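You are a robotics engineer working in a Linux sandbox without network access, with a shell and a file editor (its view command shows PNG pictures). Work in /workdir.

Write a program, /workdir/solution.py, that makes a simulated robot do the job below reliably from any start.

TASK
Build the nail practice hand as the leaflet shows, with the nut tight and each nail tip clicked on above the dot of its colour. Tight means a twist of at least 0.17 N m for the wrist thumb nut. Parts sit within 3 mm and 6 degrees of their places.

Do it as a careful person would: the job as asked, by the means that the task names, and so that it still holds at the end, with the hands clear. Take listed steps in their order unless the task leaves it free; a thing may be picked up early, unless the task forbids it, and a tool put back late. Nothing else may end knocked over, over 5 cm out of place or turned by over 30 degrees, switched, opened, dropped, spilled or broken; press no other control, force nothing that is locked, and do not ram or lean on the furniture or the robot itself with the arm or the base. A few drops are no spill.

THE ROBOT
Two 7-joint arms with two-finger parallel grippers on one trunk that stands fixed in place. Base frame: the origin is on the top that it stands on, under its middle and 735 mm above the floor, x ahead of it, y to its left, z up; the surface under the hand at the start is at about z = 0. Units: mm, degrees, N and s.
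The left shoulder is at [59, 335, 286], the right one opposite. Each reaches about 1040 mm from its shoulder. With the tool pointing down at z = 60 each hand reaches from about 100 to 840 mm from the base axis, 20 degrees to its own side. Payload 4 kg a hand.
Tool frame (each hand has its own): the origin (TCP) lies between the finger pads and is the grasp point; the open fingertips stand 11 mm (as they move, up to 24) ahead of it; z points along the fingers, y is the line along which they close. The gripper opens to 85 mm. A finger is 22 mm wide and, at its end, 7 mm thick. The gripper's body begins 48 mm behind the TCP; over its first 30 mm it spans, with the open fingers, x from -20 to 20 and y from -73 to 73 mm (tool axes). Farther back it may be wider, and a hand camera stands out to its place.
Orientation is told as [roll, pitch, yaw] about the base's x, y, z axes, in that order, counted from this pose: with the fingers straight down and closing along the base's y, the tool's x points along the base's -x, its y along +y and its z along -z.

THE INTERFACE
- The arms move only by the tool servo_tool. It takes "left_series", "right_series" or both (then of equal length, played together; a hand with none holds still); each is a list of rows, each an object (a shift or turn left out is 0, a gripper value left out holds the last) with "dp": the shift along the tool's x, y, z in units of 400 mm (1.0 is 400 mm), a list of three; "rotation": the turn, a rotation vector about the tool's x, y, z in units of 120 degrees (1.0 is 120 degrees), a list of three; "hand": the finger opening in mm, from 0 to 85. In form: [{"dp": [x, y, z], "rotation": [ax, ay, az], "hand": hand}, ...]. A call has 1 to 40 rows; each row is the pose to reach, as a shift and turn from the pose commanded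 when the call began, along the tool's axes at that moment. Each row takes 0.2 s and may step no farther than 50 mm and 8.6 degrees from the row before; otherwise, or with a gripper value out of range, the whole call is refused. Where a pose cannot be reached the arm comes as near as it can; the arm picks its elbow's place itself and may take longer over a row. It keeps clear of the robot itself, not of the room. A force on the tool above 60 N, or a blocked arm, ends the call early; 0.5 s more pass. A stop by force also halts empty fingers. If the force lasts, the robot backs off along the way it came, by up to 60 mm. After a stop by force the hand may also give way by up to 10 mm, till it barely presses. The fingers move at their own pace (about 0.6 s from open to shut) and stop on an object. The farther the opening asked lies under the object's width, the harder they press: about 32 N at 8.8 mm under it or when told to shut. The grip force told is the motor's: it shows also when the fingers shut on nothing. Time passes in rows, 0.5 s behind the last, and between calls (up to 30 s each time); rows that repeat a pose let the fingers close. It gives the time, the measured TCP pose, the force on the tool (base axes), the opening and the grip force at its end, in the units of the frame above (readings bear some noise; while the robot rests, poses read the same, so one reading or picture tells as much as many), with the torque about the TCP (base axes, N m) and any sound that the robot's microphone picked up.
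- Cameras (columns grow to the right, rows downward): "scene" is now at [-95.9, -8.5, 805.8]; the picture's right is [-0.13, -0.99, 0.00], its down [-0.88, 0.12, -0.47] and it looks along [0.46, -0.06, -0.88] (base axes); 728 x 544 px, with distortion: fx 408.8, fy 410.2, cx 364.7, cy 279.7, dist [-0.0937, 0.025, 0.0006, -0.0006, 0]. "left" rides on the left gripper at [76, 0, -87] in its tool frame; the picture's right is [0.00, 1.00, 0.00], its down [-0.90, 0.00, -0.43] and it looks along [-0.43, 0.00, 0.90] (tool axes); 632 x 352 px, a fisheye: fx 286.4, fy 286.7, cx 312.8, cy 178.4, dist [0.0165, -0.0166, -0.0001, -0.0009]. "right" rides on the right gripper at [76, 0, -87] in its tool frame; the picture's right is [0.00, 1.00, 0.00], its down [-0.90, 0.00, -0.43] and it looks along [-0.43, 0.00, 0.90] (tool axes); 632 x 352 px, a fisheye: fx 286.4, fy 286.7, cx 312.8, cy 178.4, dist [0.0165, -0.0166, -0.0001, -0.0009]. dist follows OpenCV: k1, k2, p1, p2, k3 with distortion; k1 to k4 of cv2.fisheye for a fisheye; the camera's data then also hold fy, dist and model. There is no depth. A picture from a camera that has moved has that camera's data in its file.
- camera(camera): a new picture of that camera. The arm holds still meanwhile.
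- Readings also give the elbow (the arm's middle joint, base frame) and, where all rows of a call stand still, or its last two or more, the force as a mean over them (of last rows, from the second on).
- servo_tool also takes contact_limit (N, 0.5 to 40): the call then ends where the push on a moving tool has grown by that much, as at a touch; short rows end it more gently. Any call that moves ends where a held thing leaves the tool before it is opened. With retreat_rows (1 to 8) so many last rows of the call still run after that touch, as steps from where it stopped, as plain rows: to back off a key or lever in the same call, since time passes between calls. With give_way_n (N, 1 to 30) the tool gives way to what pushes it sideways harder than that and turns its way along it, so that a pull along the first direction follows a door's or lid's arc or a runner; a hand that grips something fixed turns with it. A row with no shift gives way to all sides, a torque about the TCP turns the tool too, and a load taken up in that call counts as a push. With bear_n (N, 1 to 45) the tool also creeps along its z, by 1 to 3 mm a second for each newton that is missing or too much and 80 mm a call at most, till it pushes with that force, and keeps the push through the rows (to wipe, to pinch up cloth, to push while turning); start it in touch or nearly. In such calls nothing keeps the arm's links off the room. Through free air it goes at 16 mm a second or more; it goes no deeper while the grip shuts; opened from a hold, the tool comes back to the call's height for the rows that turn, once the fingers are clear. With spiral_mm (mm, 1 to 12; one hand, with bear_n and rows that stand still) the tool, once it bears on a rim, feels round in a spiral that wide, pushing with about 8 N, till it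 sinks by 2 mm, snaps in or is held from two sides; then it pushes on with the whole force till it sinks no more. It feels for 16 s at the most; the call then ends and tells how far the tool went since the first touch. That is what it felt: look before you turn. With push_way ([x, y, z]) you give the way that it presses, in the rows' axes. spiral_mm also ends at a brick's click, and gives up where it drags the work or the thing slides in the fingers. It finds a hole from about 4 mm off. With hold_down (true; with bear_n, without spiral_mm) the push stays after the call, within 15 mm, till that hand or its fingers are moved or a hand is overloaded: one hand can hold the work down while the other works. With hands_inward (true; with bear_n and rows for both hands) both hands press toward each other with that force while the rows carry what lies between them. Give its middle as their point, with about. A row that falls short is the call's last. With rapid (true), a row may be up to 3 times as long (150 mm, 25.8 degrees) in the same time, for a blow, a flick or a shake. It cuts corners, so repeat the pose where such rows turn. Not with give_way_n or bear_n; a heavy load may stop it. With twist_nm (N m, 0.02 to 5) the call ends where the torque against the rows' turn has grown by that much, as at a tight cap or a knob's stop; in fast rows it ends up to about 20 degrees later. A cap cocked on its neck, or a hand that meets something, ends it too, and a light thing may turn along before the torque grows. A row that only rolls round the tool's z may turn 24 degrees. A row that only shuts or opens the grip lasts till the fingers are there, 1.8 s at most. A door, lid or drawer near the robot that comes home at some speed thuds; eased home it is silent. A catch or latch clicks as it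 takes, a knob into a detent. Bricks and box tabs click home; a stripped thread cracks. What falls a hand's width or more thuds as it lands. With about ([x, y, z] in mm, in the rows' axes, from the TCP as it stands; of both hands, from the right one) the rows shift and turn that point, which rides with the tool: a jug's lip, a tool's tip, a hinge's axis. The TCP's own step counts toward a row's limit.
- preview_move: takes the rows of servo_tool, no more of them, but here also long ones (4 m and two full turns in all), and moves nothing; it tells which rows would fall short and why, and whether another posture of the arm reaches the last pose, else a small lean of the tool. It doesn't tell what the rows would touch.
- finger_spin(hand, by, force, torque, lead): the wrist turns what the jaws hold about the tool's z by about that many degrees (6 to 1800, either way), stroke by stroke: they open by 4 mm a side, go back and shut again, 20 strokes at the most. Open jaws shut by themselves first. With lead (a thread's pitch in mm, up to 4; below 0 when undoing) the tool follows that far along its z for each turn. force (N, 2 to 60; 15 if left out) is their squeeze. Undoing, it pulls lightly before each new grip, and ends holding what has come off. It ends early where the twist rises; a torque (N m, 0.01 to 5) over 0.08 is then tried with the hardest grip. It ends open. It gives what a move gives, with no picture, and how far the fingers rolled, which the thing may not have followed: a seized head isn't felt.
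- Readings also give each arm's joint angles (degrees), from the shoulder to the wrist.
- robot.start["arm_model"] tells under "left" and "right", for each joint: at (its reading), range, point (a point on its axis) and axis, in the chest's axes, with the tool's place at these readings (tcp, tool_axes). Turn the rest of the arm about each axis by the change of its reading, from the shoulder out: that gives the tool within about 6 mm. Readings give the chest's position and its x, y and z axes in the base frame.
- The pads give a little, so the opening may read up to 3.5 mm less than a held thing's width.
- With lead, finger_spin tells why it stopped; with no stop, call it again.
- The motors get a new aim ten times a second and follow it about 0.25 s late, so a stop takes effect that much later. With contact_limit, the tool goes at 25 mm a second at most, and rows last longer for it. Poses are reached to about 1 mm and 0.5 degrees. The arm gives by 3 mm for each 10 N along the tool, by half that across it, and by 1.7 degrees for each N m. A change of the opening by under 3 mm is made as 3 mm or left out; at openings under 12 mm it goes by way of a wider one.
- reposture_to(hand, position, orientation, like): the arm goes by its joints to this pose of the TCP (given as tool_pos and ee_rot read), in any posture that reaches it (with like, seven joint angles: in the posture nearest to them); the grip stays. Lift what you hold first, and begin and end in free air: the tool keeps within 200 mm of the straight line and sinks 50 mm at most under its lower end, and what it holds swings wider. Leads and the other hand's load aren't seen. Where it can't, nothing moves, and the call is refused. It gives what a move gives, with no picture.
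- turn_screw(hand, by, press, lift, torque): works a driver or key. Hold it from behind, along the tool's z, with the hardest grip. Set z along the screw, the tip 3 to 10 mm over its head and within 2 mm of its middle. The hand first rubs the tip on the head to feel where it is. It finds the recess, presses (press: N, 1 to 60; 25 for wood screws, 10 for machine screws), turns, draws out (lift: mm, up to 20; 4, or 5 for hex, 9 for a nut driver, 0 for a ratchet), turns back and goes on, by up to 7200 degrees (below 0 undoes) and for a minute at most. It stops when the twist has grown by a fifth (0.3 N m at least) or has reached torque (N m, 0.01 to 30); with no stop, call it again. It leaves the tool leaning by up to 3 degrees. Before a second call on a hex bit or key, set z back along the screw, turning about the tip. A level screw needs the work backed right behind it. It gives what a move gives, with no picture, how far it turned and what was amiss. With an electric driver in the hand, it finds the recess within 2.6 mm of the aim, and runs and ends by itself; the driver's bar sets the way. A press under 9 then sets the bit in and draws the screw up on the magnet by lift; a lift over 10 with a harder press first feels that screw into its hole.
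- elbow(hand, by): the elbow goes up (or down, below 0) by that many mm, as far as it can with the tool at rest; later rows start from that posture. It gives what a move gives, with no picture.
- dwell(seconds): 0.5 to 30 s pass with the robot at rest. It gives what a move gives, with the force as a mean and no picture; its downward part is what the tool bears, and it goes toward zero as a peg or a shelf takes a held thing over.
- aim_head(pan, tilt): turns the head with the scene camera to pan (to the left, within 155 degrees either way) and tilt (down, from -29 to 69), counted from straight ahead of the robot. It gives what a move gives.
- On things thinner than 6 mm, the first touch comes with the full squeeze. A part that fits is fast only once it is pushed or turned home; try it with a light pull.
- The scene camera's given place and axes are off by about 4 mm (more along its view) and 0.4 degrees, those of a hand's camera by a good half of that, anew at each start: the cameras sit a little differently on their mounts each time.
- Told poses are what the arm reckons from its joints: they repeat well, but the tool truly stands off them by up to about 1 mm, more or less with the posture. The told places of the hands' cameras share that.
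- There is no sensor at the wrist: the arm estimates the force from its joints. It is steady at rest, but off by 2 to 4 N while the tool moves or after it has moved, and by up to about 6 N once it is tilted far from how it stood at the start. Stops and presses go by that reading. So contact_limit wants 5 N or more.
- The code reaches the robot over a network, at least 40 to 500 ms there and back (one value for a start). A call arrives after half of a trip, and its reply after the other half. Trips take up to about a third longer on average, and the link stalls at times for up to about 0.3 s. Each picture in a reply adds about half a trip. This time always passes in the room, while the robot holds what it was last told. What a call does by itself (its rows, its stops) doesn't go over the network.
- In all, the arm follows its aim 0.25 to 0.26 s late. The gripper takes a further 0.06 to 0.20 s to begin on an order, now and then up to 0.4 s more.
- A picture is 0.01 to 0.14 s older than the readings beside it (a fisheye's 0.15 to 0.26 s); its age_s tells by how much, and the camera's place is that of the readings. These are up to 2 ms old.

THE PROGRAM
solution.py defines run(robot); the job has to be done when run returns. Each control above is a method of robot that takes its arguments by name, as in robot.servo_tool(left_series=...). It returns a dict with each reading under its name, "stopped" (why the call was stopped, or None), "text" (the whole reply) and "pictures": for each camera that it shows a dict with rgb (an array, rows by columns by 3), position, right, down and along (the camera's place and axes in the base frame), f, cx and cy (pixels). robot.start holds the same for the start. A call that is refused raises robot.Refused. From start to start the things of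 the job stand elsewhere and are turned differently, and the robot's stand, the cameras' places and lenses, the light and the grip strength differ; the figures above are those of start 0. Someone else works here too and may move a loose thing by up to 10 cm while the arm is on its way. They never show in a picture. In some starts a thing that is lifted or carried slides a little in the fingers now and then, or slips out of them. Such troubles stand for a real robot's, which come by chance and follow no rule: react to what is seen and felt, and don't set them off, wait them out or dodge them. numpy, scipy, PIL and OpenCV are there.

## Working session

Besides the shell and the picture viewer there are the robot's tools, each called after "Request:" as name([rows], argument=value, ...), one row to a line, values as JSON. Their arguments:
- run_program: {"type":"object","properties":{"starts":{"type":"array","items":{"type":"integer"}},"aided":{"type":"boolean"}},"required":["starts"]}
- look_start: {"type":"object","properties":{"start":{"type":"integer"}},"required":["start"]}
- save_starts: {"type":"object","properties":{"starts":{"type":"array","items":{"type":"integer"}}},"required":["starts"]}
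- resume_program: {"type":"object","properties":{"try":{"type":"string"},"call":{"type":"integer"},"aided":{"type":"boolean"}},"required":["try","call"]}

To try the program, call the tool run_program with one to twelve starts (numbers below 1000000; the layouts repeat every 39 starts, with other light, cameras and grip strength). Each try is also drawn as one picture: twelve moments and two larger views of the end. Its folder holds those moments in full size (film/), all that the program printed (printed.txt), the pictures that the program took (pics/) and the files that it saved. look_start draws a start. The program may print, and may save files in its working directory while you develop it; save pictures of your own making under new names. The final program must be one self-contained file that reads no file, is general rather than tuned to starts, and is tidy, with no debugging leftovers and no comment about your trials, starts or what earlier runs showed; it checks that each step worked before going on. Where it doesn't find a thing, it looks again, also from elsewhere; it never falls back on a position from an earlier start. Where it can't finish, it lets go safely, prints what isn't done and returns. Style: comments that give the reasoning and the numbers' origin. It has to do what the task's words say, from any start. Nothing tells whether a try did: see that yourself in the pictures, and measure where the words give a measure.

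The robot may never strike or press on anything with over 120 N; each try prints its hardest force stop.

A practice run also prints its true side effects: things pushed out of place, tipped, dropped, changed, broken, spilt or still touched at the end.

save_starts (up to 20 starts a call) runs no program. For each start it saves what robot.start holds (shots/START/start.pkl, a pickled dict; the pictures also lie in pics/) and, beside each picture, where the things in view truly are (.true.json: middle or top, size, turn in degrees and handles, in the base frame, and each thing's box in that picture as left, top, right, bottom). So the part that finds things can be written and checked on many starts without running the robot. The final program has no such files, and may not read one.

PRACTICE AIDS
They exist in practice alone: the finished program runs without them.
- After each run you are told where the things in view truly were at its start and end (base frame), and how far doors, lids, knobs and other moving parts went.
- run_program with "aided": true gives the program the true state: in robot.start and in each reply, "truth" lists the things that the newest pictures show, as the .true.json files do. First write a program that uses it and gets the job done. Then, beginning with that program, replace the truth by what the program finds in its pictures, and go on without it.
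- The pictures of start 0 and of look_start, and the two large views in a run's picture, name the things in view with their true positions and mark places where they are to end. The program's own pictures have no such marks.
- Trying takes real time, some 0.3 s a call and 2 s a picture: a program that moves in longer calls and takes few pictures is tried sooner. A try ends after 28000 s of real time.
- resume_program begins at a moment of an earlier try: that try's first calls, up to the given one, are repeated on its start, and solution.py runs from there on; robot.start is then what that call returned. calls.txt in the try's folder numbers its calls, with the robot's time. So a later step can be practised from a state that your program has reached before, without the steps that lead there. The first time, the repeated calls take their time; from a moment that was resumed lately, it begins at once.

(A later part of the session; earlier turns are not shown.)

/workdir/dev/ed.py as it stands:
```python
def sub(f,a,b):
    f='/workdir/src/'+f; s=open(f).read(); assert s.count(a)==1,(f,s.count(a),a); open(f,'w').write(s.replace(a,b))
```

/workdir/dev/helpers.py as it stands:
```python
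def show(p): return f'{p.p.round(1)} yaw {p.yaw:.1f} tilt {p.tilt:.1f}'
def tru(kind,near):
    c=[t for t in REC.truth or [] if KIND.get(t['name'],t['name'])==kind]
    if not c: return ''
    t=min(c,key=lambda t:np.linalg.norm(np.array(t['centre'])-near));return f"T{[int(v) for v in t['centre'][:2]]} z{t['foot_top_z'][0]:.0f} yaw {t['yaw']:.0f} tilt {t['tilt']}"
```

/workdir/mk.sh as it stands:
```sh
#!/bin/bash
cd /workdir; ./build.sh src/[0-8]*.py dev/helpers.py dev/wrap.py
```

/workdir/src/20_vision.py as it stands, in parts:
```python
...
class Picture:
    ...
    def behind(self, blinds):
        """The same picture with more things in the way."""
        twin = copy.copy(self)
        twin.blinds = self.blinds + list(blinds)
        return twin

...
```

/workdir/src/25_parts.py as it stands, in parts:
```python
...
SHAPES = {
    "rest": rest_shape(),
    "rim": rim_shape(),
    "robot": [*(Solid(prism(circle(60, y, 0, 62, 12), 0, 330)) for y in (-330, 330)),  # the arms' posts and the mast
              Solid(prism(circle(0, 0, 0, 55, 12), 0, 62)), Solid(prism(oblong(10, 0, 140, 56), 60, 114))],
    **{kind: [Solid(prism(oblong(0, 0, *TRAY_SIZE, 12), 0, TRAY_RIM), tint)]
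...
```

Request:
run_program(starts=[10,3], aided=true)

```text
start 10: the program ran to its end; ended at 12 s after 5 calls; force stops 0; side effects: none; picture: runs/018_start10/film.png
truly, at the start (base frame, mm): practice hand rest middle [277.0, 203.0, 31.0], turned -91.0 degrees; palm piece middle [366.0, 438.0, 16.0], turned -88.0 degrees; practice thumb middle [352.0, -134.0, 12.0], turned -90.0 degrees; practice finger middle [456.0, 205.0, 8.0], turned 31.0 degrees; practice long finger middle [368.0, -85.0, 12.0], turned -90.0 degrees; practice finger middle [361.0, -183.0, 12.0], turned -90.0 degrees; practice little finger middle [354.0, -36.0, 12.0], turned -90.0 degrees; hand back piece middle [361.0, 568.0, 10.0], turned -88.0 degrees; red nail tip middle [241.0, -112.0, 8.0], turned -43.0 degrees; white nail tip middle [274.0, -68.0, 8.0], turned -54.0 degrees; pink nail tip middle [236.0, 15.0, 8.0], turned 157.0 degrees; purple nail tip middle [267.0, -258.0, 4.0], turned -58.0 degrees; teal nail tip middle [198.0, -223.0, 4.0], turned 40.0 degrees; wrist thumb nut middle [150.0, 364.0, 7.0], turned 120.0 degrees; practice hand leaflet middle [618.0, 205.0, 133.0], turned -91.0 degrees; finger parts tray middle [335.0, -85.0, 5.0], turned -90.0 degrees
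truly, at the end (base frame, mm): practice hand rest middle [277.0, 203.0, 31.0], turned -91.0 degrees; palm piece middle [366.0, 438.0, 16.0], turned -88.0 degrees; practice thumb middle [352.0, -134.0, 12.0], turned -90.0 degrees; practice finger middle [456.0, 205.0, 8.0], turned 31.0 degrees; practice long finger middle [368.0, -85.0, 12.0], turned -90.0 degrees; practice finger middle [361.0, -183.0, 12.0], turned -90.0 degrees; practice little finger middle [354.0, -36.0, 12.0], turned -90.0 degrees; hand back piece middle [361.0, 568.0, 10.0], turned -88.0 degrees; red nail tip middle [241.0, -112.0, 8.0], turned -43.0 degrees; white nail tip middle [274.0, -68.0, 8.0], turned -54.0 degrees; pink nail tip middle [236.0, 15.0, 8.0], turned 157.0 degrees; purple nail tip middle [267.0, -258.0, 4.0], turned -58.0 degrees; teal nail tip middle [198.0, -223.0, 4.0], turned 40.0 degrees; wrist thumb nut middle [150.0, 364.0, 7.0], turned 120.0 degrees; palm parts tray middle [332.0, 504.0, 5.0], turned -88.0 degrees
truly, parts that move: card reader cancel key slides from 0 (shut) to 2 (open) mm: -0 at the start, -0 to -0 on the way, -0 at the end
Traceback (most recent call last):
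  File "solution.py", line 2275, in run
    try: _run(rec)
         ~~~~^^^^^
  File "solution.py", line 2227, in run
    prepare(cell)
    ~~~~~~~^^^^^^
  File "solution.py", line 2093, in prepare
    survey(cell)
    ~~~~~~^^^^^^
  File "solution.py", line 1298, in survey
    picture = picture.behind([(leaflet[1], SHAPES["leaflet"])] * (leaflet[0] > 0.8))
                             ~~~~~~~~~~~~~~~~~~~~~~~~~~~~~~~~~~^~~~~~~~~~~~~~~~~~~~
TypeError: can't multiply sequence by non-int of type 'numpy.bool'

calls 6 real 12 cpu 3 t 12.1

start 3: the program ran to its end; ended at 12 s after 5 calls; force stops 0; side effects: none; picture: runs/018_start3/film.png
truly, at the start (base frame, mm): practice hand rest middle [554.0, 59.0, 31.0], turned 4.0 degrees; palm piece middle [775.0, -86.0, 16.0], turned -178.0 degrees; practice thumb middle [216.0, -52.0, 12.0], turned 180.0 degrees; practice finger middle [371.0, -39.0, 12.0], turned 150.0 degrees; practice long finger middle [265.0, -68.0, 12.0], turned 180.0 degrees; practice finger middle [167.0, -61.0, 12.0], turned -180.0 degrees; practice little finger middle [314.0, -54.0, 12.0], turned 180.0 degrees; hand back piece middle [905.0, -82.0, 10.0], turned -178.0 degrees; red nail tip middle [292.0, 55.0, 8.0], turned 175.0 degrees; white nail tip middle [186.0, 54.0, 8.0], turned -131.0 degrees; pink nail tip middle [363.0, 35.0, 8.0], turned -180.0 degrees; purple nail tip middle [239.0, 34.0, 8.0], turned 102.0 degrees; teal nail tip middle [91.0, 37.0, 4.0], turned 22.0 degrees; wrist thumb nut middle [731.0, 165.0, 7.0], turned -97.0 degrees; practice hand leaflet middle [500.0, -307.0, 133.0], turned -177.0 degrees; finger parts tray middle [265.0, -35.0, 5.0], turned 180.0 degrees
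truly, at the end (base frame, mm): practice hand rest middle [554.0, 59.0, 31.0], turned 4.0 degrees; palm piece middle [775.0, -86.0, 16.0], turned -178.0 degrees; practice thumb middle [216.0, -52.0, 12.0], turned 180.0 degrees; practice finger middle [371.0, -39.0, 12.0], turned 150.0 degrees; practice long finger middle [265.0, -68.0, 12.0], turned 180.0 degrees; practice finger middle [167.0, -61.0, 12.0], turned -180.0 degrees; practice little finger middle [314.0, -54.0, 12.0], turned 180.0 degrees; hand back piece middle [905.0, -82.0, 10.0], turned -178.0 degrees; red nail tip middle [292.0, 55.0, 8.0], turned 175.0 degrees; white nail tip middle [186.0, 54.0, 8.0], turned -131.0 degrees; pink nail tip middle [363.0, 35.0, 8.0], turned -180.0 degrees; purple nail tip middle [239.0, 34.0, 8.0], turned 102.0 degrees; teal nail tip middle [91.0, 37.0, 4.0], turned 22.0 degrees; wrist thumb nut middle [731.0, 165.0, 7.0], turned -97.0 degrees; day cream jar middle [370.0, -590.0, 217.0], turned -180.0 degrees; payment card middle [490.0, -550.0, 185.0], turned 90.0 degrees
truly, parts that move: card reader enter key slides from 0 (shut) to 2 (open) mm: -0 at the start, -0 to -0 on the way, -0 at the end
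Traceback (most recent call last):
  File "solution.py", line 2275, in run
    try: _run(rec)
         ~~~~^^^^^
  File "solution.py", line 2227, in run
    prepare(cell)
    ~~~~~~~^^^^^^
  File "solution.py", line 2093, in prepare
    survey(cell)
    ~~~~~~^^^^^^
  File "solution.py", line 1298, in survey
    picture = picture.behind([(leaflet[1], SHAPES["leaflet"])] * (leaflet[0] > 0.8))
                             ~~~~~~~~~~~~~~~~~~~~~~~~~~~~~~~~~~^~~~~~~~~~~~~~~~~~~~
TypeError: can't multiply sequence by non-int of type 'numpy.bool'

calls 6 real 12 cpu 3 t 11.9
```

```bash
cd /workdir; cat > dev/_a.py <<'E'
from ed import sub
sub('55_look.py','''        picture = picture.behind([(leaflet[1], SHAPES["leaflet"])] * (leaflet[0] > 0.8))
''','''        picture = picture.behind([(leaflet[1], SHAPES["leaflet"])] if leaflet[0] > 0.8 else [])
''')
E
python3 dev/_a.py; ./mk.sh
```

```text
2278 solution.py
```

Request:
run_program(starts=[10,3], aided=true)

```text
start 10: the program ran to its end; ended at 1319 s after 635 calls; force stops 0; side effects: none; picture: runs/019_start10/film.png
truly, at the start (base frame, mm): practice hand rest middle [277.0, 203.0, 31.0], turned -91.0 degrees; palm piece middle [366.0, 438.0, 16.0], turned -88.0 degrees; practice thumb middle [352.0, -134.0, 12.0], turned -90.0 degrees; practice finger middle [456.0, 205.0, 8.0], turned 31.0 degrees; practice long finger middle [368.0, -85.0, 12.0], turned -90.0 degrees; practice finger middle [361.0, -183.0, 12.0], turned -90.0 degrees; practice little finger middle [354.0, -36.0, 12.0], turned -90.0 degrees; hand back piece middle [361.0, 568.0, 10.0], turned -88.0 degrees; red nail tip middle [241.0, -112.0, 8.0], turned -43.0 degrees; white nail tip middle [274.0, -68.0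, 8.0], turned -54.0 degrees; pink nail tip middle [236.0, 15.0, 8.0], turned 157.0 degrees; purple nail tip middle [267.0, -258.0, 4.0], turned -58.0 degrees; teal nail tip middle [198.0, -223.0, 4.0], turned 40.0 degrees; wrist thumb nut middle [150.0, 364.0, 7.0], turned 120.0 degrees; practice hand leaflet middle [618.0, 205.0, 133.0], turned -91.0 degrees; finger parts tray middle [335.0, -85.0, 5.0], turned -90.0 degrees
truly, at the end (base frame, mm): practice hand rest middle [276.0, 203.0, 31.0], turned -91.0 degrees; palm piece middle [323.0, 213.0, 26.0], turned -91.0 degrees; practice thumb middle [307.0, 153.0, 34.0], turned -35.0 degrees; practice finger middle [244.0, 176.0, 34.0], turned -71.0 degrees; practice long finger middle [231.0, 206.0, 34.0], turned -86.0 degrees; practice finger middle [242.0, 238.0, 34.0], turned -102.0 degrees; practice little finger middle [259.0, 266.0, 34.0], turned -117.0 degrees; hand back piece middle [323.0, 213.0, 44.0], turned -92.0 degrees; red nail tip middle [292.0, 130.0, 41.0], turned -34.0 degrees; white nail tip middle [209.0, 164.0, 41.0], turned -73.0 degrees; pink nail tip middle [188.0, 202.0, 41.0], turned -85.0 degrees; purple nail tip middle [207.0, 245.0, 41.0], turned -101.0 degrees; teal nail tip middle [233.0, 279.0, 41.0], turned -117.0 degrees; wrist thumb nut middle [357.0, 217.0, 57.0], turned 15.0 degrees; palm parts tray middle [332.0, 504.0, 5.0], turned -88.0 degrees
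truly, parts that move: card reader cancel key slides from 0 (shut) to 2 (open) mm: -0 at the start, -0 to -0 on the way, -0 at the end
4  0. ] [0.  0.1 0. ] 0.93 0.50 0.33 [207.4 244.   70.1] yaw -100.1 tilt 0.2 T[207, 244] z70 yaw -100 tilt 0
  in hand [ 0.2 -0.5 -0.1] [0.  0.4 0.1] 0.94 0.51 0.32 [207.3 244.   70. ] yaw -100.0 tilt 0.4 T[207, 244] z70 yaw -100 tilt 0
  touch [ 0.1  0.8  0.5 -0.  -0.1  0.1] [-0.4 -0.7  3.6] 0
  push [209.4 244.8  63.7] [-1.5 -2.8 10. ] 0
  push [209.6 244.9  63.6] [-1.9 -4.7 14.8] 0
  push [209.6 244.9  63.4] [-1.3 -5.4 17.7] 0
  [590] servo_tool heard: snap
  push [209.2 244.7  62.4] [-1.9 -6.9 18.5] 1
  rest [277.5 202.9  -0.8] yaw -91.1 tilt 0.0 0.83 0.36 T[276, 203] z0 yaw -91 tilt 0
  sits purple tip [-1.1  1.3  0.4  0.   0.  -0.4] 0.92 1.00 T[207, 245] z37 yaw -101 tilt 0 wanted [207.5 243.7  35.7] yaw -100.2 tilt 0.0
== teal tip 595
-- slide teal tip [('left', [43.0, 0.0])] [ 186.5 -211.1   -0.1] yaw 43.2 tilt 0.0 595
  stock [('teal tip', [198.0, -224.0], 0.94)] dropped []
  ways 0.704 0.398
  located teal tip [ 197.7 -223.7   -0.3] yaw 41.1 tilt 0.0 0.96 1.00 0.26 T[198, -223] z0 yaw 40 tilt 0
  colour {'teal tip': 0.2}
  pressed [-0.2 -0.1 -0.6  0.1  0.1 -0.2] [ 0.2 -0.8  5.1]
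  slid [-11.2  12.6   0.    0.    0.    2.1] [ 2.5 -1.9  3.1]
  stock [('teal tip', [189.0, -212.0], 0.96)] dropped []
-- mount teal tip [('left', [134.0, -20.0])] None 607
  stock [] dropped []
  ways 0.546 0.337
  located teal tip [ 189.3 -211.9   -0.4] yaw 42.5 tilt 0.0 0.92 1.00 0.38 T[189, -212] z0 yaw 43 tilt 0
  colour {'white tip': 0.9}
  at grip [-0.1  0.5  0.   0.1  0.1 -0. ] [ 0.1  0.2 -0.1]
  gripped 14.0 34.6 [ 0.2  0.3 -0.   0.   0.  -1.8] 0.84
  rest [276.1 201.8  -0.5] yaw -91.3 tilt 0.0 0.82 0.38 T[276, 203] z0 yaw -91 tilt 0
  base little finger [-1.5  0.2  0.9  0.   0.   0.5] 0.90 0.55 T[259, 266] z26 yaw -117 tilt 0 [257.4 265.2  26.5] yaw -116.8 tilt 0.0
  in hand [-0.3  0.6 -0.1] [-0.  0.  0.] 0.74 0.67 0.49 [234.1 279.2  69.8] yaw -117.0 tilt 0.3 T[235, 280] z70 yaw -115 tilt 0
  in hand [-0.3  0.9 -0.5] [0.  2.1 1.4] 0.88 0.61 0.43 [234.  278.9  69.4] yaw -115.7 tilt 2.0 T[235, 280] z70 yaw -115 tilt 0
  touch [ 0.2  0.2 -0.1 -0.1 -0.2 -0.1] [ 0.5 -1.3  3.6] 0
  [630] servo_tool heard: snap
  push [235.5 277.6  63.2] [ 0.5 -0.8 13. ] 1
  rest [276.2 202.2  -0.9] yaw -91.3 tilt 0.0 0.95 0.44 T[276, 203] z0 yaw -91 tilt 0
  sits teal tip [-0.8 -0.2  0.5 -0.   0.   2.4] 0.93 0.91 T[233, 279] z37 yaw -117 tilt 0 wanted [233.3 278.8  35.6] yaw -117.4 tilt 0.0
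The hand is built, its nut tight and all tips clicked on.
calls 636 real 1765 cpu 231 t 1318.5

start 3: the program ran to its end; ended at 717 s after 235 calls; force stops 4, the hardest at 93 N; side effects: none; picture: runs/019_start3/film.png
truly, at the start (base frame, mm): practice hand rest middle [554.0, 59.0, 31.0], turned 4.0 degrees; palm piece middle [775.0, -86.0, 16.0], turned -178.0 degrees; practice thumb middle [216.0, -52.0, 12.0], turned 180.0 degrees; practice finger middle [371.0, -39.0, 12.0], turned 150.0 degrees; practice long finger middle [265.0, -68.0, 12.0], turned 180.0 degrees; practice finger middle [167.0, -61.0, 12.0], turned -180.0 degrees; practice little finger middle [314.0, -54.0, 12.0], turned 180.0 degrees; hand back piece middle [905.0, -82.0, 10.0], turned -178.0 degrees; red nail tip middle [292.0, 55.0, 8.0], turned 175.0 degrees; white nail tip middle [186.0, 54.0, 8.0], turned -131.0 degrees; pink nail tip middle [363.0, 35.0, 8.0], turned -180.0 degrees; purple nail tip middle [239.0, 34.0, 8.0], turned 102.0 degrees; teal nail tip middle [91.0, 37.0, 4.0], turned 22.0 degrees; wrist thumb nut middle [731.0, 165.0, 7.0], turned -97.0 degrees; practice hand leaflet middle [500.0, -307.0, 133.0], turned -177.0 degrees; finger parts tray middle [265.0, -35.0, 5.0], turned 180.0 degrees
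truly, at the end (base frame, mm): practice hand rest middle [527.0, 89.0, 31.0], turned 2.0 degrees; palm piece middle [514.0, 135.0, 26.0], turned 2.0 degrees; hand back piece middle [922.0, -61.0, 10.0], turned -173.0 degrees; teal nail tip middle [91.0, 37.0, 4.0], turned 22.0 degrees; wrist thumb nut middle [731.0, 165.0, 7.0], turned -97.0 degrees; day cream jar middle [370.0, -590.0, 217.0], turned -180.0 degrees; payment card middle [490.0, -550.0, 185.0], turned 90.0 degrees; hand cream tube middle [290.0, -590.0, 252.0], turned 180.0 degrees; card reader enter key middle [564.0, -536.0, 210.0], slid to -0.0 (shut 0.0, open 2.0); card reader five key middle [580.0, -569.0, 216.0], slid to -0.0 (shut 0.0, open 2.0); card reader cancel key middle [597.0, -536.0, 210.0], slid to -0.0 (shut 0.0, open 2.0); card reader middle [580.0, -610.0, 212.0], turned -180.0 degrees; tester tray middle [250.0, -590.0, 193.0], turned -180.0 degrees; lavender oil bottle middle [210.0, -590.0, 236.0], turned 180.0 degrees; lip balm box middle [130.0, -590.0, 229.0], turned 180.0 degrees
truly, parts that move: card reader enter key slides from 0 (shut) to 2 (open) mm: -0 at the start, -0 to -0 on the way, -0 at the end; card reader cancel key slides from 0 (shut) to 2 (open) mm: -0 at the start, -0 to -0 on the way, -0 at the end; card reader five key slides from 0 (shut) to 2 (open) mm: -0 at the start, -0 to -0 on the way, -0 at the end
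rvey 0.53 {'rest': ('[528.3  83.2  -0. ] yaw 1.9 tilt 0.0', np.float64(0.89)), 'green tray': ('[869.7 -41.5   0. ] yaw 7.2 tilt 0.0', np.float64(0.96)), 'grey tray': ('[ 39.7 141.5  -0. ] yaw 140.1 tilt 0.0', np.float64(0.23))}
  [223] aim_head stops so far: 4, the hardest at 93 N
survey 0.53 {'rest': ('[528.3  83.2  -0. ] yaw 1.9 tilt 0.0', np.float64(0.89)), 'green tray': ('[869.7 -41.5   0. ] yaw 7.2 tilt 0.0', np.float64(0.96)), 'grey tray': ('[ 33.5 137.3  -0. ] yaw 139.5 tilt 0.0', np.float64(0.33))}
  [225] aim_head stops so far: 4, the hardest at 93 N
survey 0.53 {'rest': ('[528.3  83.2  -0. ] yaw 1.9 tilt 0.0', np.float64(0.89)), 'green tray': ('[869.7 -41.5   0. ] yaw 7.2 tilt 0.0', np.float64(0.96)), 'grey tray': ('[ 33.5 137.3  -0. ] yaw 139.5 tilt 0.0', np.float64(0.33))}
Trying again: the leaflet, the rest or a tray is not to be seen.
survey 0.52 {'rest': ('[532.6  84.3   0. ] yaw 2.0 tilt 0.0', np.float64(0.89)), 'green tray': ('[862.8 -41.8  -0. ] yaw 7.1 tilt 0.0', np.float64(0.93)), 'grey tray': ('[ 41.  141.2  -0. ] yaw 141.6 tilt 0.0', np.float64(0.21))}
  [228] aim_head stops so far: 4, the hardest at 93 N
survey 0.53 {'rest': ('[532.6  84.3   0. ] yaw 2.0 tilt 0.0', np.float64(0.89)), 'green tray': ('[869.8 -41.4   0. ] yaw 7.2 tilt 0.0', np.float64(0.96)), 'grey tray': ('[ 42.3 143.   -0. ] yaw 139.7 tilt 0.0', np.float64(0.22))}
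  [230] aim_head stops so far: 4, the hardest at 93 N
survey 0.53 {'rest': ('[532.6  84.3   0. ] yaw 2.0 tilt 0.0', np.float64(0.89)), 'green tray': ('[869.8 -41.4   0. ] yaw 7.2 tilt 0.0', np.float64(0.96)), 'grey tray': ('[ 34.5 140.5  -0. ] yaw 139.9 tilt 0.0', np.float64(0.23))}
  [232] aim_head stops so far: 4, the hardest at 93 N
survey 0.53 {'rest': ('[532.6  84.3   0. ] yaw 2.0 tilt 0.0', np.float64(0.89)), 'green tray': ('[869.8 -41.4   0. ] yaw 7.2 tilt 0.0', np.float64(0.96)), 'grey tray': ('[ 33.6 137.5  -0. ] yaw 139.5 tilt 0.0', np.float64(0.33))}
  [234] aim_head stops so far: 4, the hardest at 93 N
survey 0.53 {'rest': ('[532.6  84.3   0. ] yaw 2.0 tilt 0.0', np.float64(0.89)), 'green tray': ('[869.8 -41.4   0. ] yaw 7.2 tilt 0.0', np.float64(0.96)), 'grey tray': ('[ 33.6 137.5  -0. ] yaw 139.5 tilt 0.0', np.float64(0.33))}
Trying again: the leaflet, the rest or a tray is not to be seen.
Stopping: the little finger could not be put on.
Not done: little finger, finger, thumb, finger, long finger, back, nut, red tip, white tip, pink tip, purple tip, teal tip.
calls 236 real 946 cpu 366 t 716.3
```

```bash
cd /workdir; grep -v "^survey 0.5\|aim_head" runs/019_start3/printed.txt | cut -c1-260 | head -120
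```

```text
survey 0.95 {'rest': ('[560.   53.6   0. ] yaw 4.2 tilt 0.0', np.float64(0.96)), 'green tray': ('[848.4 -58.2  -0. ] yaw 1.8 tilt 0.0', np.float64(0.94)), 'grey tray': ('[267.9 -40.6   0. ] yaw 0.0 tilt 0.0', np.float64(0.93))}
  rest [552.   57.6  -1.5] yaw 4.1 tilt 0.0 0.96 0.87 T[554, 59] z0 yaw 4 tilt 0
  rest [553.5  56.6  -1.7] yaw 4.1 tilt 0.0 0.95 0.77 T[554, 59] z0 yaw 4 tilt 0
  rest [556.6  57.3  -1.7] yaw 4.2 tilt 0.0 0.94 0.80 T[554, 59] z0 yaw 4 tilt 0
  rest [556.5  60.6  -1.5] yaw 4.1 tilt 0.0 0.95 0.81 T[554, 59] z0 yaw 4 tilt 0
mount left 4 [-0.6  2.1 -1.4 -0.1 -0.2 -0.  -2.  -1.7  0. ]
  rest [552.9  59.5  -2. ] yaw 4.4 tilt 0.0 0.97 0.88 T[554, 59] z0 yaw 4 tilt 0
  rest [553.5  58.8  -2.2] yaw 4.4 tilt 0.0 0.98 0.86 T[554, 59] z0 yaw 4 tilt 0
  rest [555.1  59.2  -1.7] yaw 4.5 tilt 0.0 0.97 0.82 T[554, 59] z0 yaw 4 tilt 0
elbow right [  6.4  65.8 -59.   52.3  39.4  81.7  85.5]
  -> [  6.6  65.5 -58.   52.3  38.6  81.4  85.7]
  rest [555.   60.4  -1.4] yaw 4.5 tilt 0.0 0.96 0.83 T[554, 59] z0 yaw 4 tilt 0
mount right 4 [-1.8  0.1 -2.2 -0.   0.1  0.  -0.9 -0.6 -0.1]
dots [{'red tip': 0.3, 'pink tip': 1.2}, {'white tip': 0.7}, {'red tip': 1.8, 'pink tip': 0.8}, {'purple tip': 0.2}, {'teal tip': 0.2}]
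== palm 36
  tray green tray [840.6 -51.2   0.3] yaw 2.0 tilt 0.0 0.98 0.88 T[841, -52] z0 yaw -178 tilt 0
  stock [('nut', [729.0, 167.0], 0.98), ('back', [905.0, -81.0], 0.93), ('palm', [776.0, -85.0], 0.91)] dropped []
  tray grey tray [264.7 -34.8  -5.3] yaw 0.3 tilt 0.0 0.96 0.79 T[265, -35] z0 yaw 180 tilt 0
  stock [('long finger', [265.0, -68.0], 0.98), ('finger', [371.0, -38.0], 0.98), ('red tip', [292.0, 55.0], 0.97), ('thumb', [216.0, -52.0], 0.97), ('little finger', [314.0, -54.0], 0.96), ('finger', [166.0, -61.0], 0.95), ('purple tip', [238.0, 34.0], 0.95),
search ['teal tip', 'white tip'] 250 [270. -30.   0.] 737
  stock [('long finger', [265.0, -68.0], 0.97), ('red tip', [292.0, 56.0], 0.97), ('little finger', [314.0, -53.0], 0.97), ('purple tip', [238.0, 34.0], 0.96), ('teal tip', [90.0, 37.0], 0.96), ('thumb', [216.0, -52.0], 0.96), ('finger', [166.0, -61.0], 0.95)]
search ['white tip'] 250 [390. -30.   0.] 646
  stock [('finger', [371.0, -38.0], 0.98), ('purple tip', [238.0, 34.0], 0.97), ('thumb', [215.0, -52.0], 0.93), ('little finger', [313.0, -54.0], 0.91), ('pink tip', [363.0, 35.0], 0.91), ('finger', [165.0, -61.0], 0.91), ('white tip', [185.0, 54.0], 0.86)] d
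-- slide palm [('right', [-13.0, 20.0])] [775.8 -85.4   4.7] yaw -147.9 tilt 0.0 48
  stock [] dropped []
  located palm [775.4 -85.8   4.4] yaw -178.0 tilt 0.0 0.86 0.73 0.39 T[775, -86] z4 yaw -178 tilt 0
  pressed [ 0.9  0.6 -0.3  0.1 -0.2  0.1] [-1.2 -1.8  5.9]
  slid [ 0.4  0.4  0.   0.   0.  30.1] [-1.4 -1.2  4.2]
  stock [] dropped []
-- mount palm [('left', [122.0, -30.0])] None 60
swing left [450.2 554.4 430.6] [ 793.8 -103.9   76.1] [-12.3  20.3  29.4  60.7  -9.8 101.2  98.3]
  stock [] dropped []
  located palm [776.3 -87.4   4.1] yaw -149.0 tilt 0.0 0.23 0.94 0.51 T[772, -85] z4 yaw -177 tilt 0
Planning anew: the palm is not where it was.
search ['palm'] 250 [780. -90.   0.] 737
  stock [('back', [905.0, -82.0], 0.93), ('palm', [773.0, -86.0], 0.9)] dropped []
-- slide palm [('right', [-12.0, 20.0])] [772.6 -85.8   4.9] yaw -146.6 tilt 0.0 74
  stock [] dropped []
  located palm [772.4 -85.2   4.2] yaw -176.5 tilt 0.0 0.86 0.73 0.38 T[772, -85] z4 yaw -177 tilt 0
  pressed [0.9 0.5 0.1 0.3 0.1 0.2] [-0.1 -0.9  6.3]
  slid [ 0.1 -0.6  0.   0.   0.  29.8] [-0.7 -1.4  5.2]
  stock [] dropped []
-- mount palm [('left', [123.0, -30.0])] None 89
  stock [] dropped []
  located palm [772.4 -89.    3.1] yaw -150.4 tilt 0.0 0.15 0.93 0.62 T[773, -85] z4 yaw -172 tilt 0
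Planning anew: the palm is not where it was.
search ['palm'] 250 [780. -90.   0.] 737
  stock [('back', [905.0, -82.0], 0.93)] dropped []
search ['palm'] 250 [783.3  13.3   0. ] 681
  stock [] dropped []
search ['palm'] 250 [651.8 -98.2   0. ] 646
  stock [('nut', [731.0, 165.0], 0.98)] dropped []
search ['palm'] 250 [ 690. -180.    0.] 615
  stock [('back', [905.0, -83.0], 0.83)] dropped []
search ['palm'] 250 [ 714. -198.    0.] 613
  stock [('back', [905.0, -83.0], 0.84)] dropped []
search ['palm'] 250 [ 696. -198.    0.] 609
  stock [('back', [905.0, -83.0], 0.83)] dropped []
search ['palm'] 250 [ 750. -240.    0.] 608
swing right [ 450.2 -554.7  430.2] [ 721.9 -191.3  149.1] [-57.1  26.5 -51.6  58.5  21.1 103.6  73.8]
  [120] reposture_to stops so far: 1, the hardest at 93 N / stopped (right hand): the force on the tool passed its limit at 93 N (the readings are from after the stop); the commanded pose is now the measured one
  [121] servo_tool stops so far: 2, the hardest at 93 N / stopped in row 3 (right hand): the force on the tool passed its limit at 72 N (the readings are from after the stop); the commanded pose is now the measured one
Trying again: the right arm can't get to [ 722. -191.  149.].
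  [122] servo_tool stops so far: 2, the hardest at 93 N
  [123] servo_tool stops so far: 2, the hardest at 93 N
  [124] servo_tool stops so far: 2, the hardest at 93 N
survey 0.92 {'rest': ('[559.9  53.7   0. ] yaw 4.2 tilt 0.0', np.float64(0.93)), 'green tray': ('[862.4 -42.5  -0.1] yaw 6.7 tilt 0.0', np.float64(0.96)), 'grey tray': ('[267.3 -40.5   0. ] yaw -0.2 tilt 0.0', np.float64(0.9))}
  [126] servo_tool stops so far: 2, the hardest at 93 N
  [127] servo_tool stops so far: 2, the hardest at 93 N
  rest [554.6  58.9   0.1] yaw 4.2 tilt 0.0 0.97 0.72 T[554, 59] z0 yaw 4 tilt 0
search ['palm'] 250 [785.2 -86.1   0. ] 712
  [129] servo_tool stops so far: 2, the hardest at 93 N
  [130] servo_tool stops so far: 2, the hardest at 93 N
  [131] servo_tool stops so far: 2, the hardest at 93 N
  stock [('back', [922.0, -62.0], 0.93), ('palm', [791.0, -76.0], 0.88)] dropped []
-- slide palm [('right', [-2.0, 20.0])] [790.8 -50.4   4.6] yaw -152.1 tilt 0.0 133
  [133] servo_tool stops so far: 2, the hardest at 93 N
  [134] servo_tool stops so far: 2, the hardest at 93 N
  [135] servo_tool stops so far: 2, the hardest at 93 N
  [136] servo_tool stops so far: 3, the hardest at 93 N / stopped in row 7 (right hand): the force on the tool passed its limit at 86 N (the readings are from after the stop); the commanded pose is now the measured one
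Trying again: the right arm was stopped on its way: stopped in row 7 (right hand): the force on the tool passed its limit at 86 N (the readings are from after the stop); the commanded pose is now the measured one.
  [137] servo_tool stops so far: 3, the hardest at 93 N
swing right [ 474.6 -506.9  406.7] [ 449.7 -555.   430. ] [-54.   23.8 -49.3  66.   16.1  94.9  63.3]
  [138] servo_tool stops so far: 3, the hardest at 93 N
  [139] reposture_to stops so far: 3, the hardest at 93 N
  [140] servo_tool stops so far: 3, the hardest at 93 N
survey 0.91 {'rest': ('[533.4  80.1   0. ] yaw 2.3 tilt 0.0', np.float64(0.96)), 'green tray': ('[862.4 -41.8  -0.1] yaw 7.0 tilt 0.0', np.float64(0.93)), 'grey tray': ('[267.3 -40.5   0. ] yaw -0.0 tilt 0.0', np.float64(0.97))}
  [142] servo_tool stops so far: 3, the hardest at 93 N
  [143] servo_tool stops so far: 3, the hardest at 93 N
  [144] servo_tool stops so far: 3, the hardest at 93 N
  rest [528.   85.4  -0.2] yaw 2.2 tilt 0.0 0.96 0.83 T[528, 86] z0 yaw 2 tilt 0
-- slide palm [('left', [-62.0, 40.0])] [790.8 -50.4   4.6] yaw -152.1 tilt 0.0 146
  [146] servo_tool stops so far: 3, the hardest at 93 N
  [147] servo_tool stops so far: 3, the hardest at 93 N
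  stock [] dropped []
  located palm [790.7 -76.3   4.8] yaw -166.7 tilt 0.0 0.78 0.55 0.37 T[790, -76] z4 yaw -167 tilt 0
  [149] servo_tool stops so far: 3, the hardest at 93 N
  [150] servo_tool stops so far: 3, the hardest at 93 N
  [151] servo_tool stops so far: 3, the hardest at 93 N
  pressed [ 0.7  0.1 -0.7 -0.1 -0.2  0.1] [-1.3 -0.7  4.6]
  [152] servo_tool stops so far: 3, the hardest at 93 N
  slid [ 0.  25.8  0.   0.   0.  14.7] [-1.7 -0.6  2.8]
  [153] servo_tool stops so far: 3, the hardest at 93 N
  stock [('back', [923.0, -61.0], 0.93)] dropped []
-- mount palm [('left', [118.0, -30.0])] None 155
  [155] servo_tool stops so far: 3, the hardest at 93 N
  [156] servo_tool stops so far: 3, the hardest at 93 N
  [157] servo_tool stops so far: 3, the hardest at 93 N
  stock [('palm', [793.0, -52.0], 0.79)] dropped []
  located palm [792.8 -52.1   4.1] yaw -157.5 tilt 0.0 0.79 1.00 0.50 T[792, -52] z4 yaw -157 tilt 0
  [159] servo_tool stops so far: 3, the hardest at 93 N
  [160] servo_tool stops so far: 3, the hardest at 93 N
  at grip [-0.   0.1 -0.6  0.2  0.2  0.1] [-1.4 -1.1 -0.2]
  [161] servo_tool stops so far: 3, the hardest at 93 N
  gripped 75.1 44.0 [ 0.  -0.4  0.   0.  -0.   0.5] 0.81
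  [163] servo_tool stops so far: 3, the hardest at 93 N
  [164] servo_tool stops so far: 3, the hardest at 93 N
  [165] servo_tool stops so far: 3, the hardest at 93 N
  [166] servo_tool stops so far: 3, the hardest at 93 N
  [168] servo_tool stops so far: 3, the hardest at 93 N
```

View /workdir/runs/019_start3/film.png

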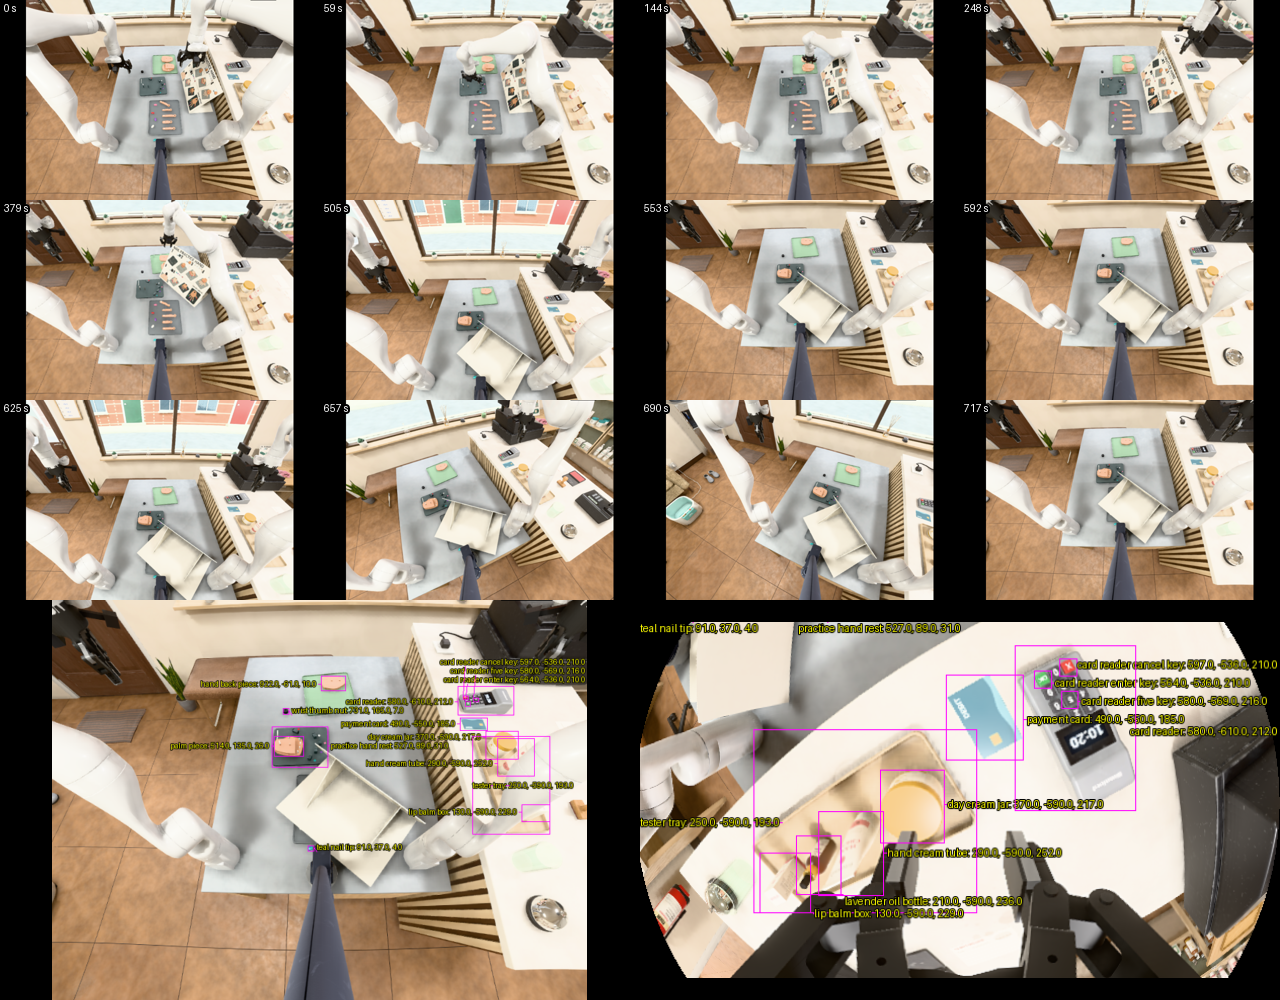

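```bash
cd /workdir; grep -c "^swing" runs/017_start*/printed.txt runs/019_start*/printed.txt; grep -h "^swing\|^elbow" runs/017_start*/printed.txt runs/019_start10/printed.txt | cut -c1-150 | head -30; for s in 3 6; do grep -A5 "^SLIDE \(back\|palm\)" runs/017_start$s/printed.txt | grep -v servo_tool | cut -c1-130; done
```

```text
runs/017_start10/printed.txt:0
runs/017_start3/printed.txt:0
runs/017_start6/printed.txt:0
runs/017_start8/printed.txt:0
runs/019_start10/printed.txt:2
runs/019_start3/printed.txt:4
elbow right [  6.6  65.8 -58.7  51.8  39.4  82.2  85.6]
elbow right [ 39.7  71.   61.6  51.  -61.4  62.   11.8]
elbow right [  8.   65.1 -59.5  55.1  39.8  80.   80.6]
elbow left [ 44.2  67.8 -58.5  52.8  27.4  69.8  69.1]
swing right [348.7 -36.1  72.3] [201.5 294.5  97.2] [ 34.6  34.5 -15.4 110.9  14.9  36.6 -59.3]
swing right [375.3  18.9  72.5] [201.3 295.7  97.3] [ 39.8  39.2 -12.1  99.5  11.2  42.5 -78.4]
SLIDE palm right (np.float64(-13.0), np.float64(20.0))
elbow right [  6.6  65.8 -58.7  51.8  39.4  82.2  85.6]
  -> [ 16.3  57.1 -23.9  52.6   8.3  75.7 100.6]
mount right [-1.9  0.2 -2.2 -0.1  0.1  0.  -1.  -1.  -0.1  0.1 -0.  -0.1 -0.1 -0.  -0.1 -0.1 -0.1  0.1  0.   0.1  0. ]
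located palm [775.3 -85.5   4.3] yaw -178.1 tilt 0.0 0.82 0.74 0.41 T[775, -86] z4 yaw -178 tilt 0
--
SLIDE palm right (np.float64(-10.0), np.float64(20.0))
located palm [774.1 -84.3   3.8] yaw -175.2 tilt 0.0 0.82 0.74 0.42 T[774, -85] z4 yaw -175 tilt 0
  pressed 0.6 [ 0.8 -1.1  5. ]
  slid [13.9 -0.7  0.   0.   0.  30.2] [-1.9 -1.8  4.2]
located palm [783.2 -84.8   5. ] yaw -164.9 tilt 0.0 0.88 0.66 0.35 T[782, -85] z4 yaw -165 tilt 0
SLIDE palm right (np.float64(0.13870386305694637), np.float64(20.0))
located palm [783.1 -84.8   4.2] yaw -164.9 tilt 0.0 0.87 0.73 0.37 T[782, -85] z4 yaw -165 tilt 0
  pressed 0.2 [-0.8 -1.6  4.1]
  slid [ 0.1  0.   0.   0.   0.  30. ] [-0.2 -2.   5.2]
located palm [786.5 -86.1   4.1] yaw -130.5 tilt 0.0 0.26 0.68 0.50 T[780, -85] z4 yaw -164 tilt 0
--
SLIDE palm right (np.float64(1.0), np.float64(20.0))
located palm [780.9 -84.1   4.2] yaw -163.6 tilt 0.0 0.88 0.74 0.35 T[780, -85] z4 yaw -164 tilt 0
  pressed 0.2 [-0.4 -0.8  2.9]
  slid [-0.9 -0.9  0.   0.   0.  14.6] [ 0.8 -0.6  3.2]
located palm [781.4 -83.5   4.5] yaw -162.5 tilt 0.0 0.89 0.70 0.36 T[780, -84] z4 yaw -163 tilt 0
SLIDE palm right (np.float64(2.4684856905788592), np.float64(20.0))
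located palm [781.1 -83.4   4.4] yaw -162.5 tilt 0.0 0.87 0.74 0.38 T[780, -84] z4 yaw -163 tilt 0
  pressed 0.0 [ 1.4 -0.4  2.8]
  slid [ 0.2 -0.1  0.   0.   0.  14.9] [ 2.6 -0.3  2.2]
located palm [780.6 -82.6   4.5] yaw -161.9 tilt 0.0 0.88 0.68 0.33 T[780, -83] z4 yaw -162 tilt 0
--
SLIDE back right (np.float64(47.0), np.float64(50.0))
located back [905.8 -81.5   4.2] yaw -178.2 tilt 0.0 0.85 0.56 0.41 T[905, -82] z4 yaw -178 tilt 0
  pressed 1.1 [-1.8 -0.7  2.2]
  slid [-80.2   8.3   0.    0.    0.  -84.8] [ 1.7 -2.7  0.2]
located back [822.5 -77.2   3.9] yaw 84.6 tilt 0.0 0.08 0.63 0.56 T[842, -85] z4 yaw 123 tilt 0
--
SLIDE back right (np.float64(33.0), np.float64(29.999999999999996))
located back [843.  -84.    4.3] yaw 122.8 tilt 0.0 0.85 0.79 0.46 T[842, -85] z4 yaw 123 tilt 0
  pressed 0.3 [-0.9 -1.4  4.9]
  slid [-57.   -1.    0.    0.    0.  -59.8] [ 2.3 -0.8  3.5]
located back [785.8 -85.6   3.2] yaw 66.5 tilt 0.0 0.90 0.80 0.38 T[786, -85] z4 yaw 66 tilt 0
SLIDE back right (np.float64(6.537781851606724), np.float64(20.0))
elbow right [ 39.7  71.   61.6  51.  -61.4  62.   11.8]
  -> [ 30.1  63.4  27.4  50.3 -25.2  50.9  -1.9]
located back [786.3 -84.8   4.2] yaw 66.4 tilt 0.0 0.90 0.80 0.41 T[786, -85] z4 yaw 66 tilt 0
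  pressed 0.1 [-0.8 -1.7  3.1]
SLIDE palm left (np.float64(-25.0), np.float64(29.999999999999996))
mount left [-1.1  1.8 -2.5  0.1 -0.  -0.  -1.4 -0.1 -0.   0.1  0.1 -0.1 -0.1 -0.1  0.1  0.   0.1 -0.   0.  -0.  -0. ]
located palm [791.8   2.6   4.5] yaw 169.9 tilt 0.0 0.84 0.57 0.46 T[791, 3] z4 yaw 170 tilt 0
  pressed -0.0 [-1.8 -1.   3. ]
  slid [ -0.8   0.4   0.    0.    0.  -29.9] [ 0.  -0.2  3.8]
--
SLIDE palm left (np.float64(178.847252570266), np.float64(-29.999999999999996))
located palm [786.9   3.3   4.8] yaw 163.7 tilt 0.0 0.75 0.88 0.47 T[786, 3] z4 yaw 164 tilt 0
  pressed -0.4 [-2.3  0.3  0.9]
  slid [ -0.3  -0.7   0.    0.    0.  -14.8] [ 0.5 -0.4 -0.3]
located palm [784.4   2.    4.7] yaw 160.5 tilt 0.0 0.70 0.99 0.52 T[783, 2] z4 yaw 161 tilt 0
```

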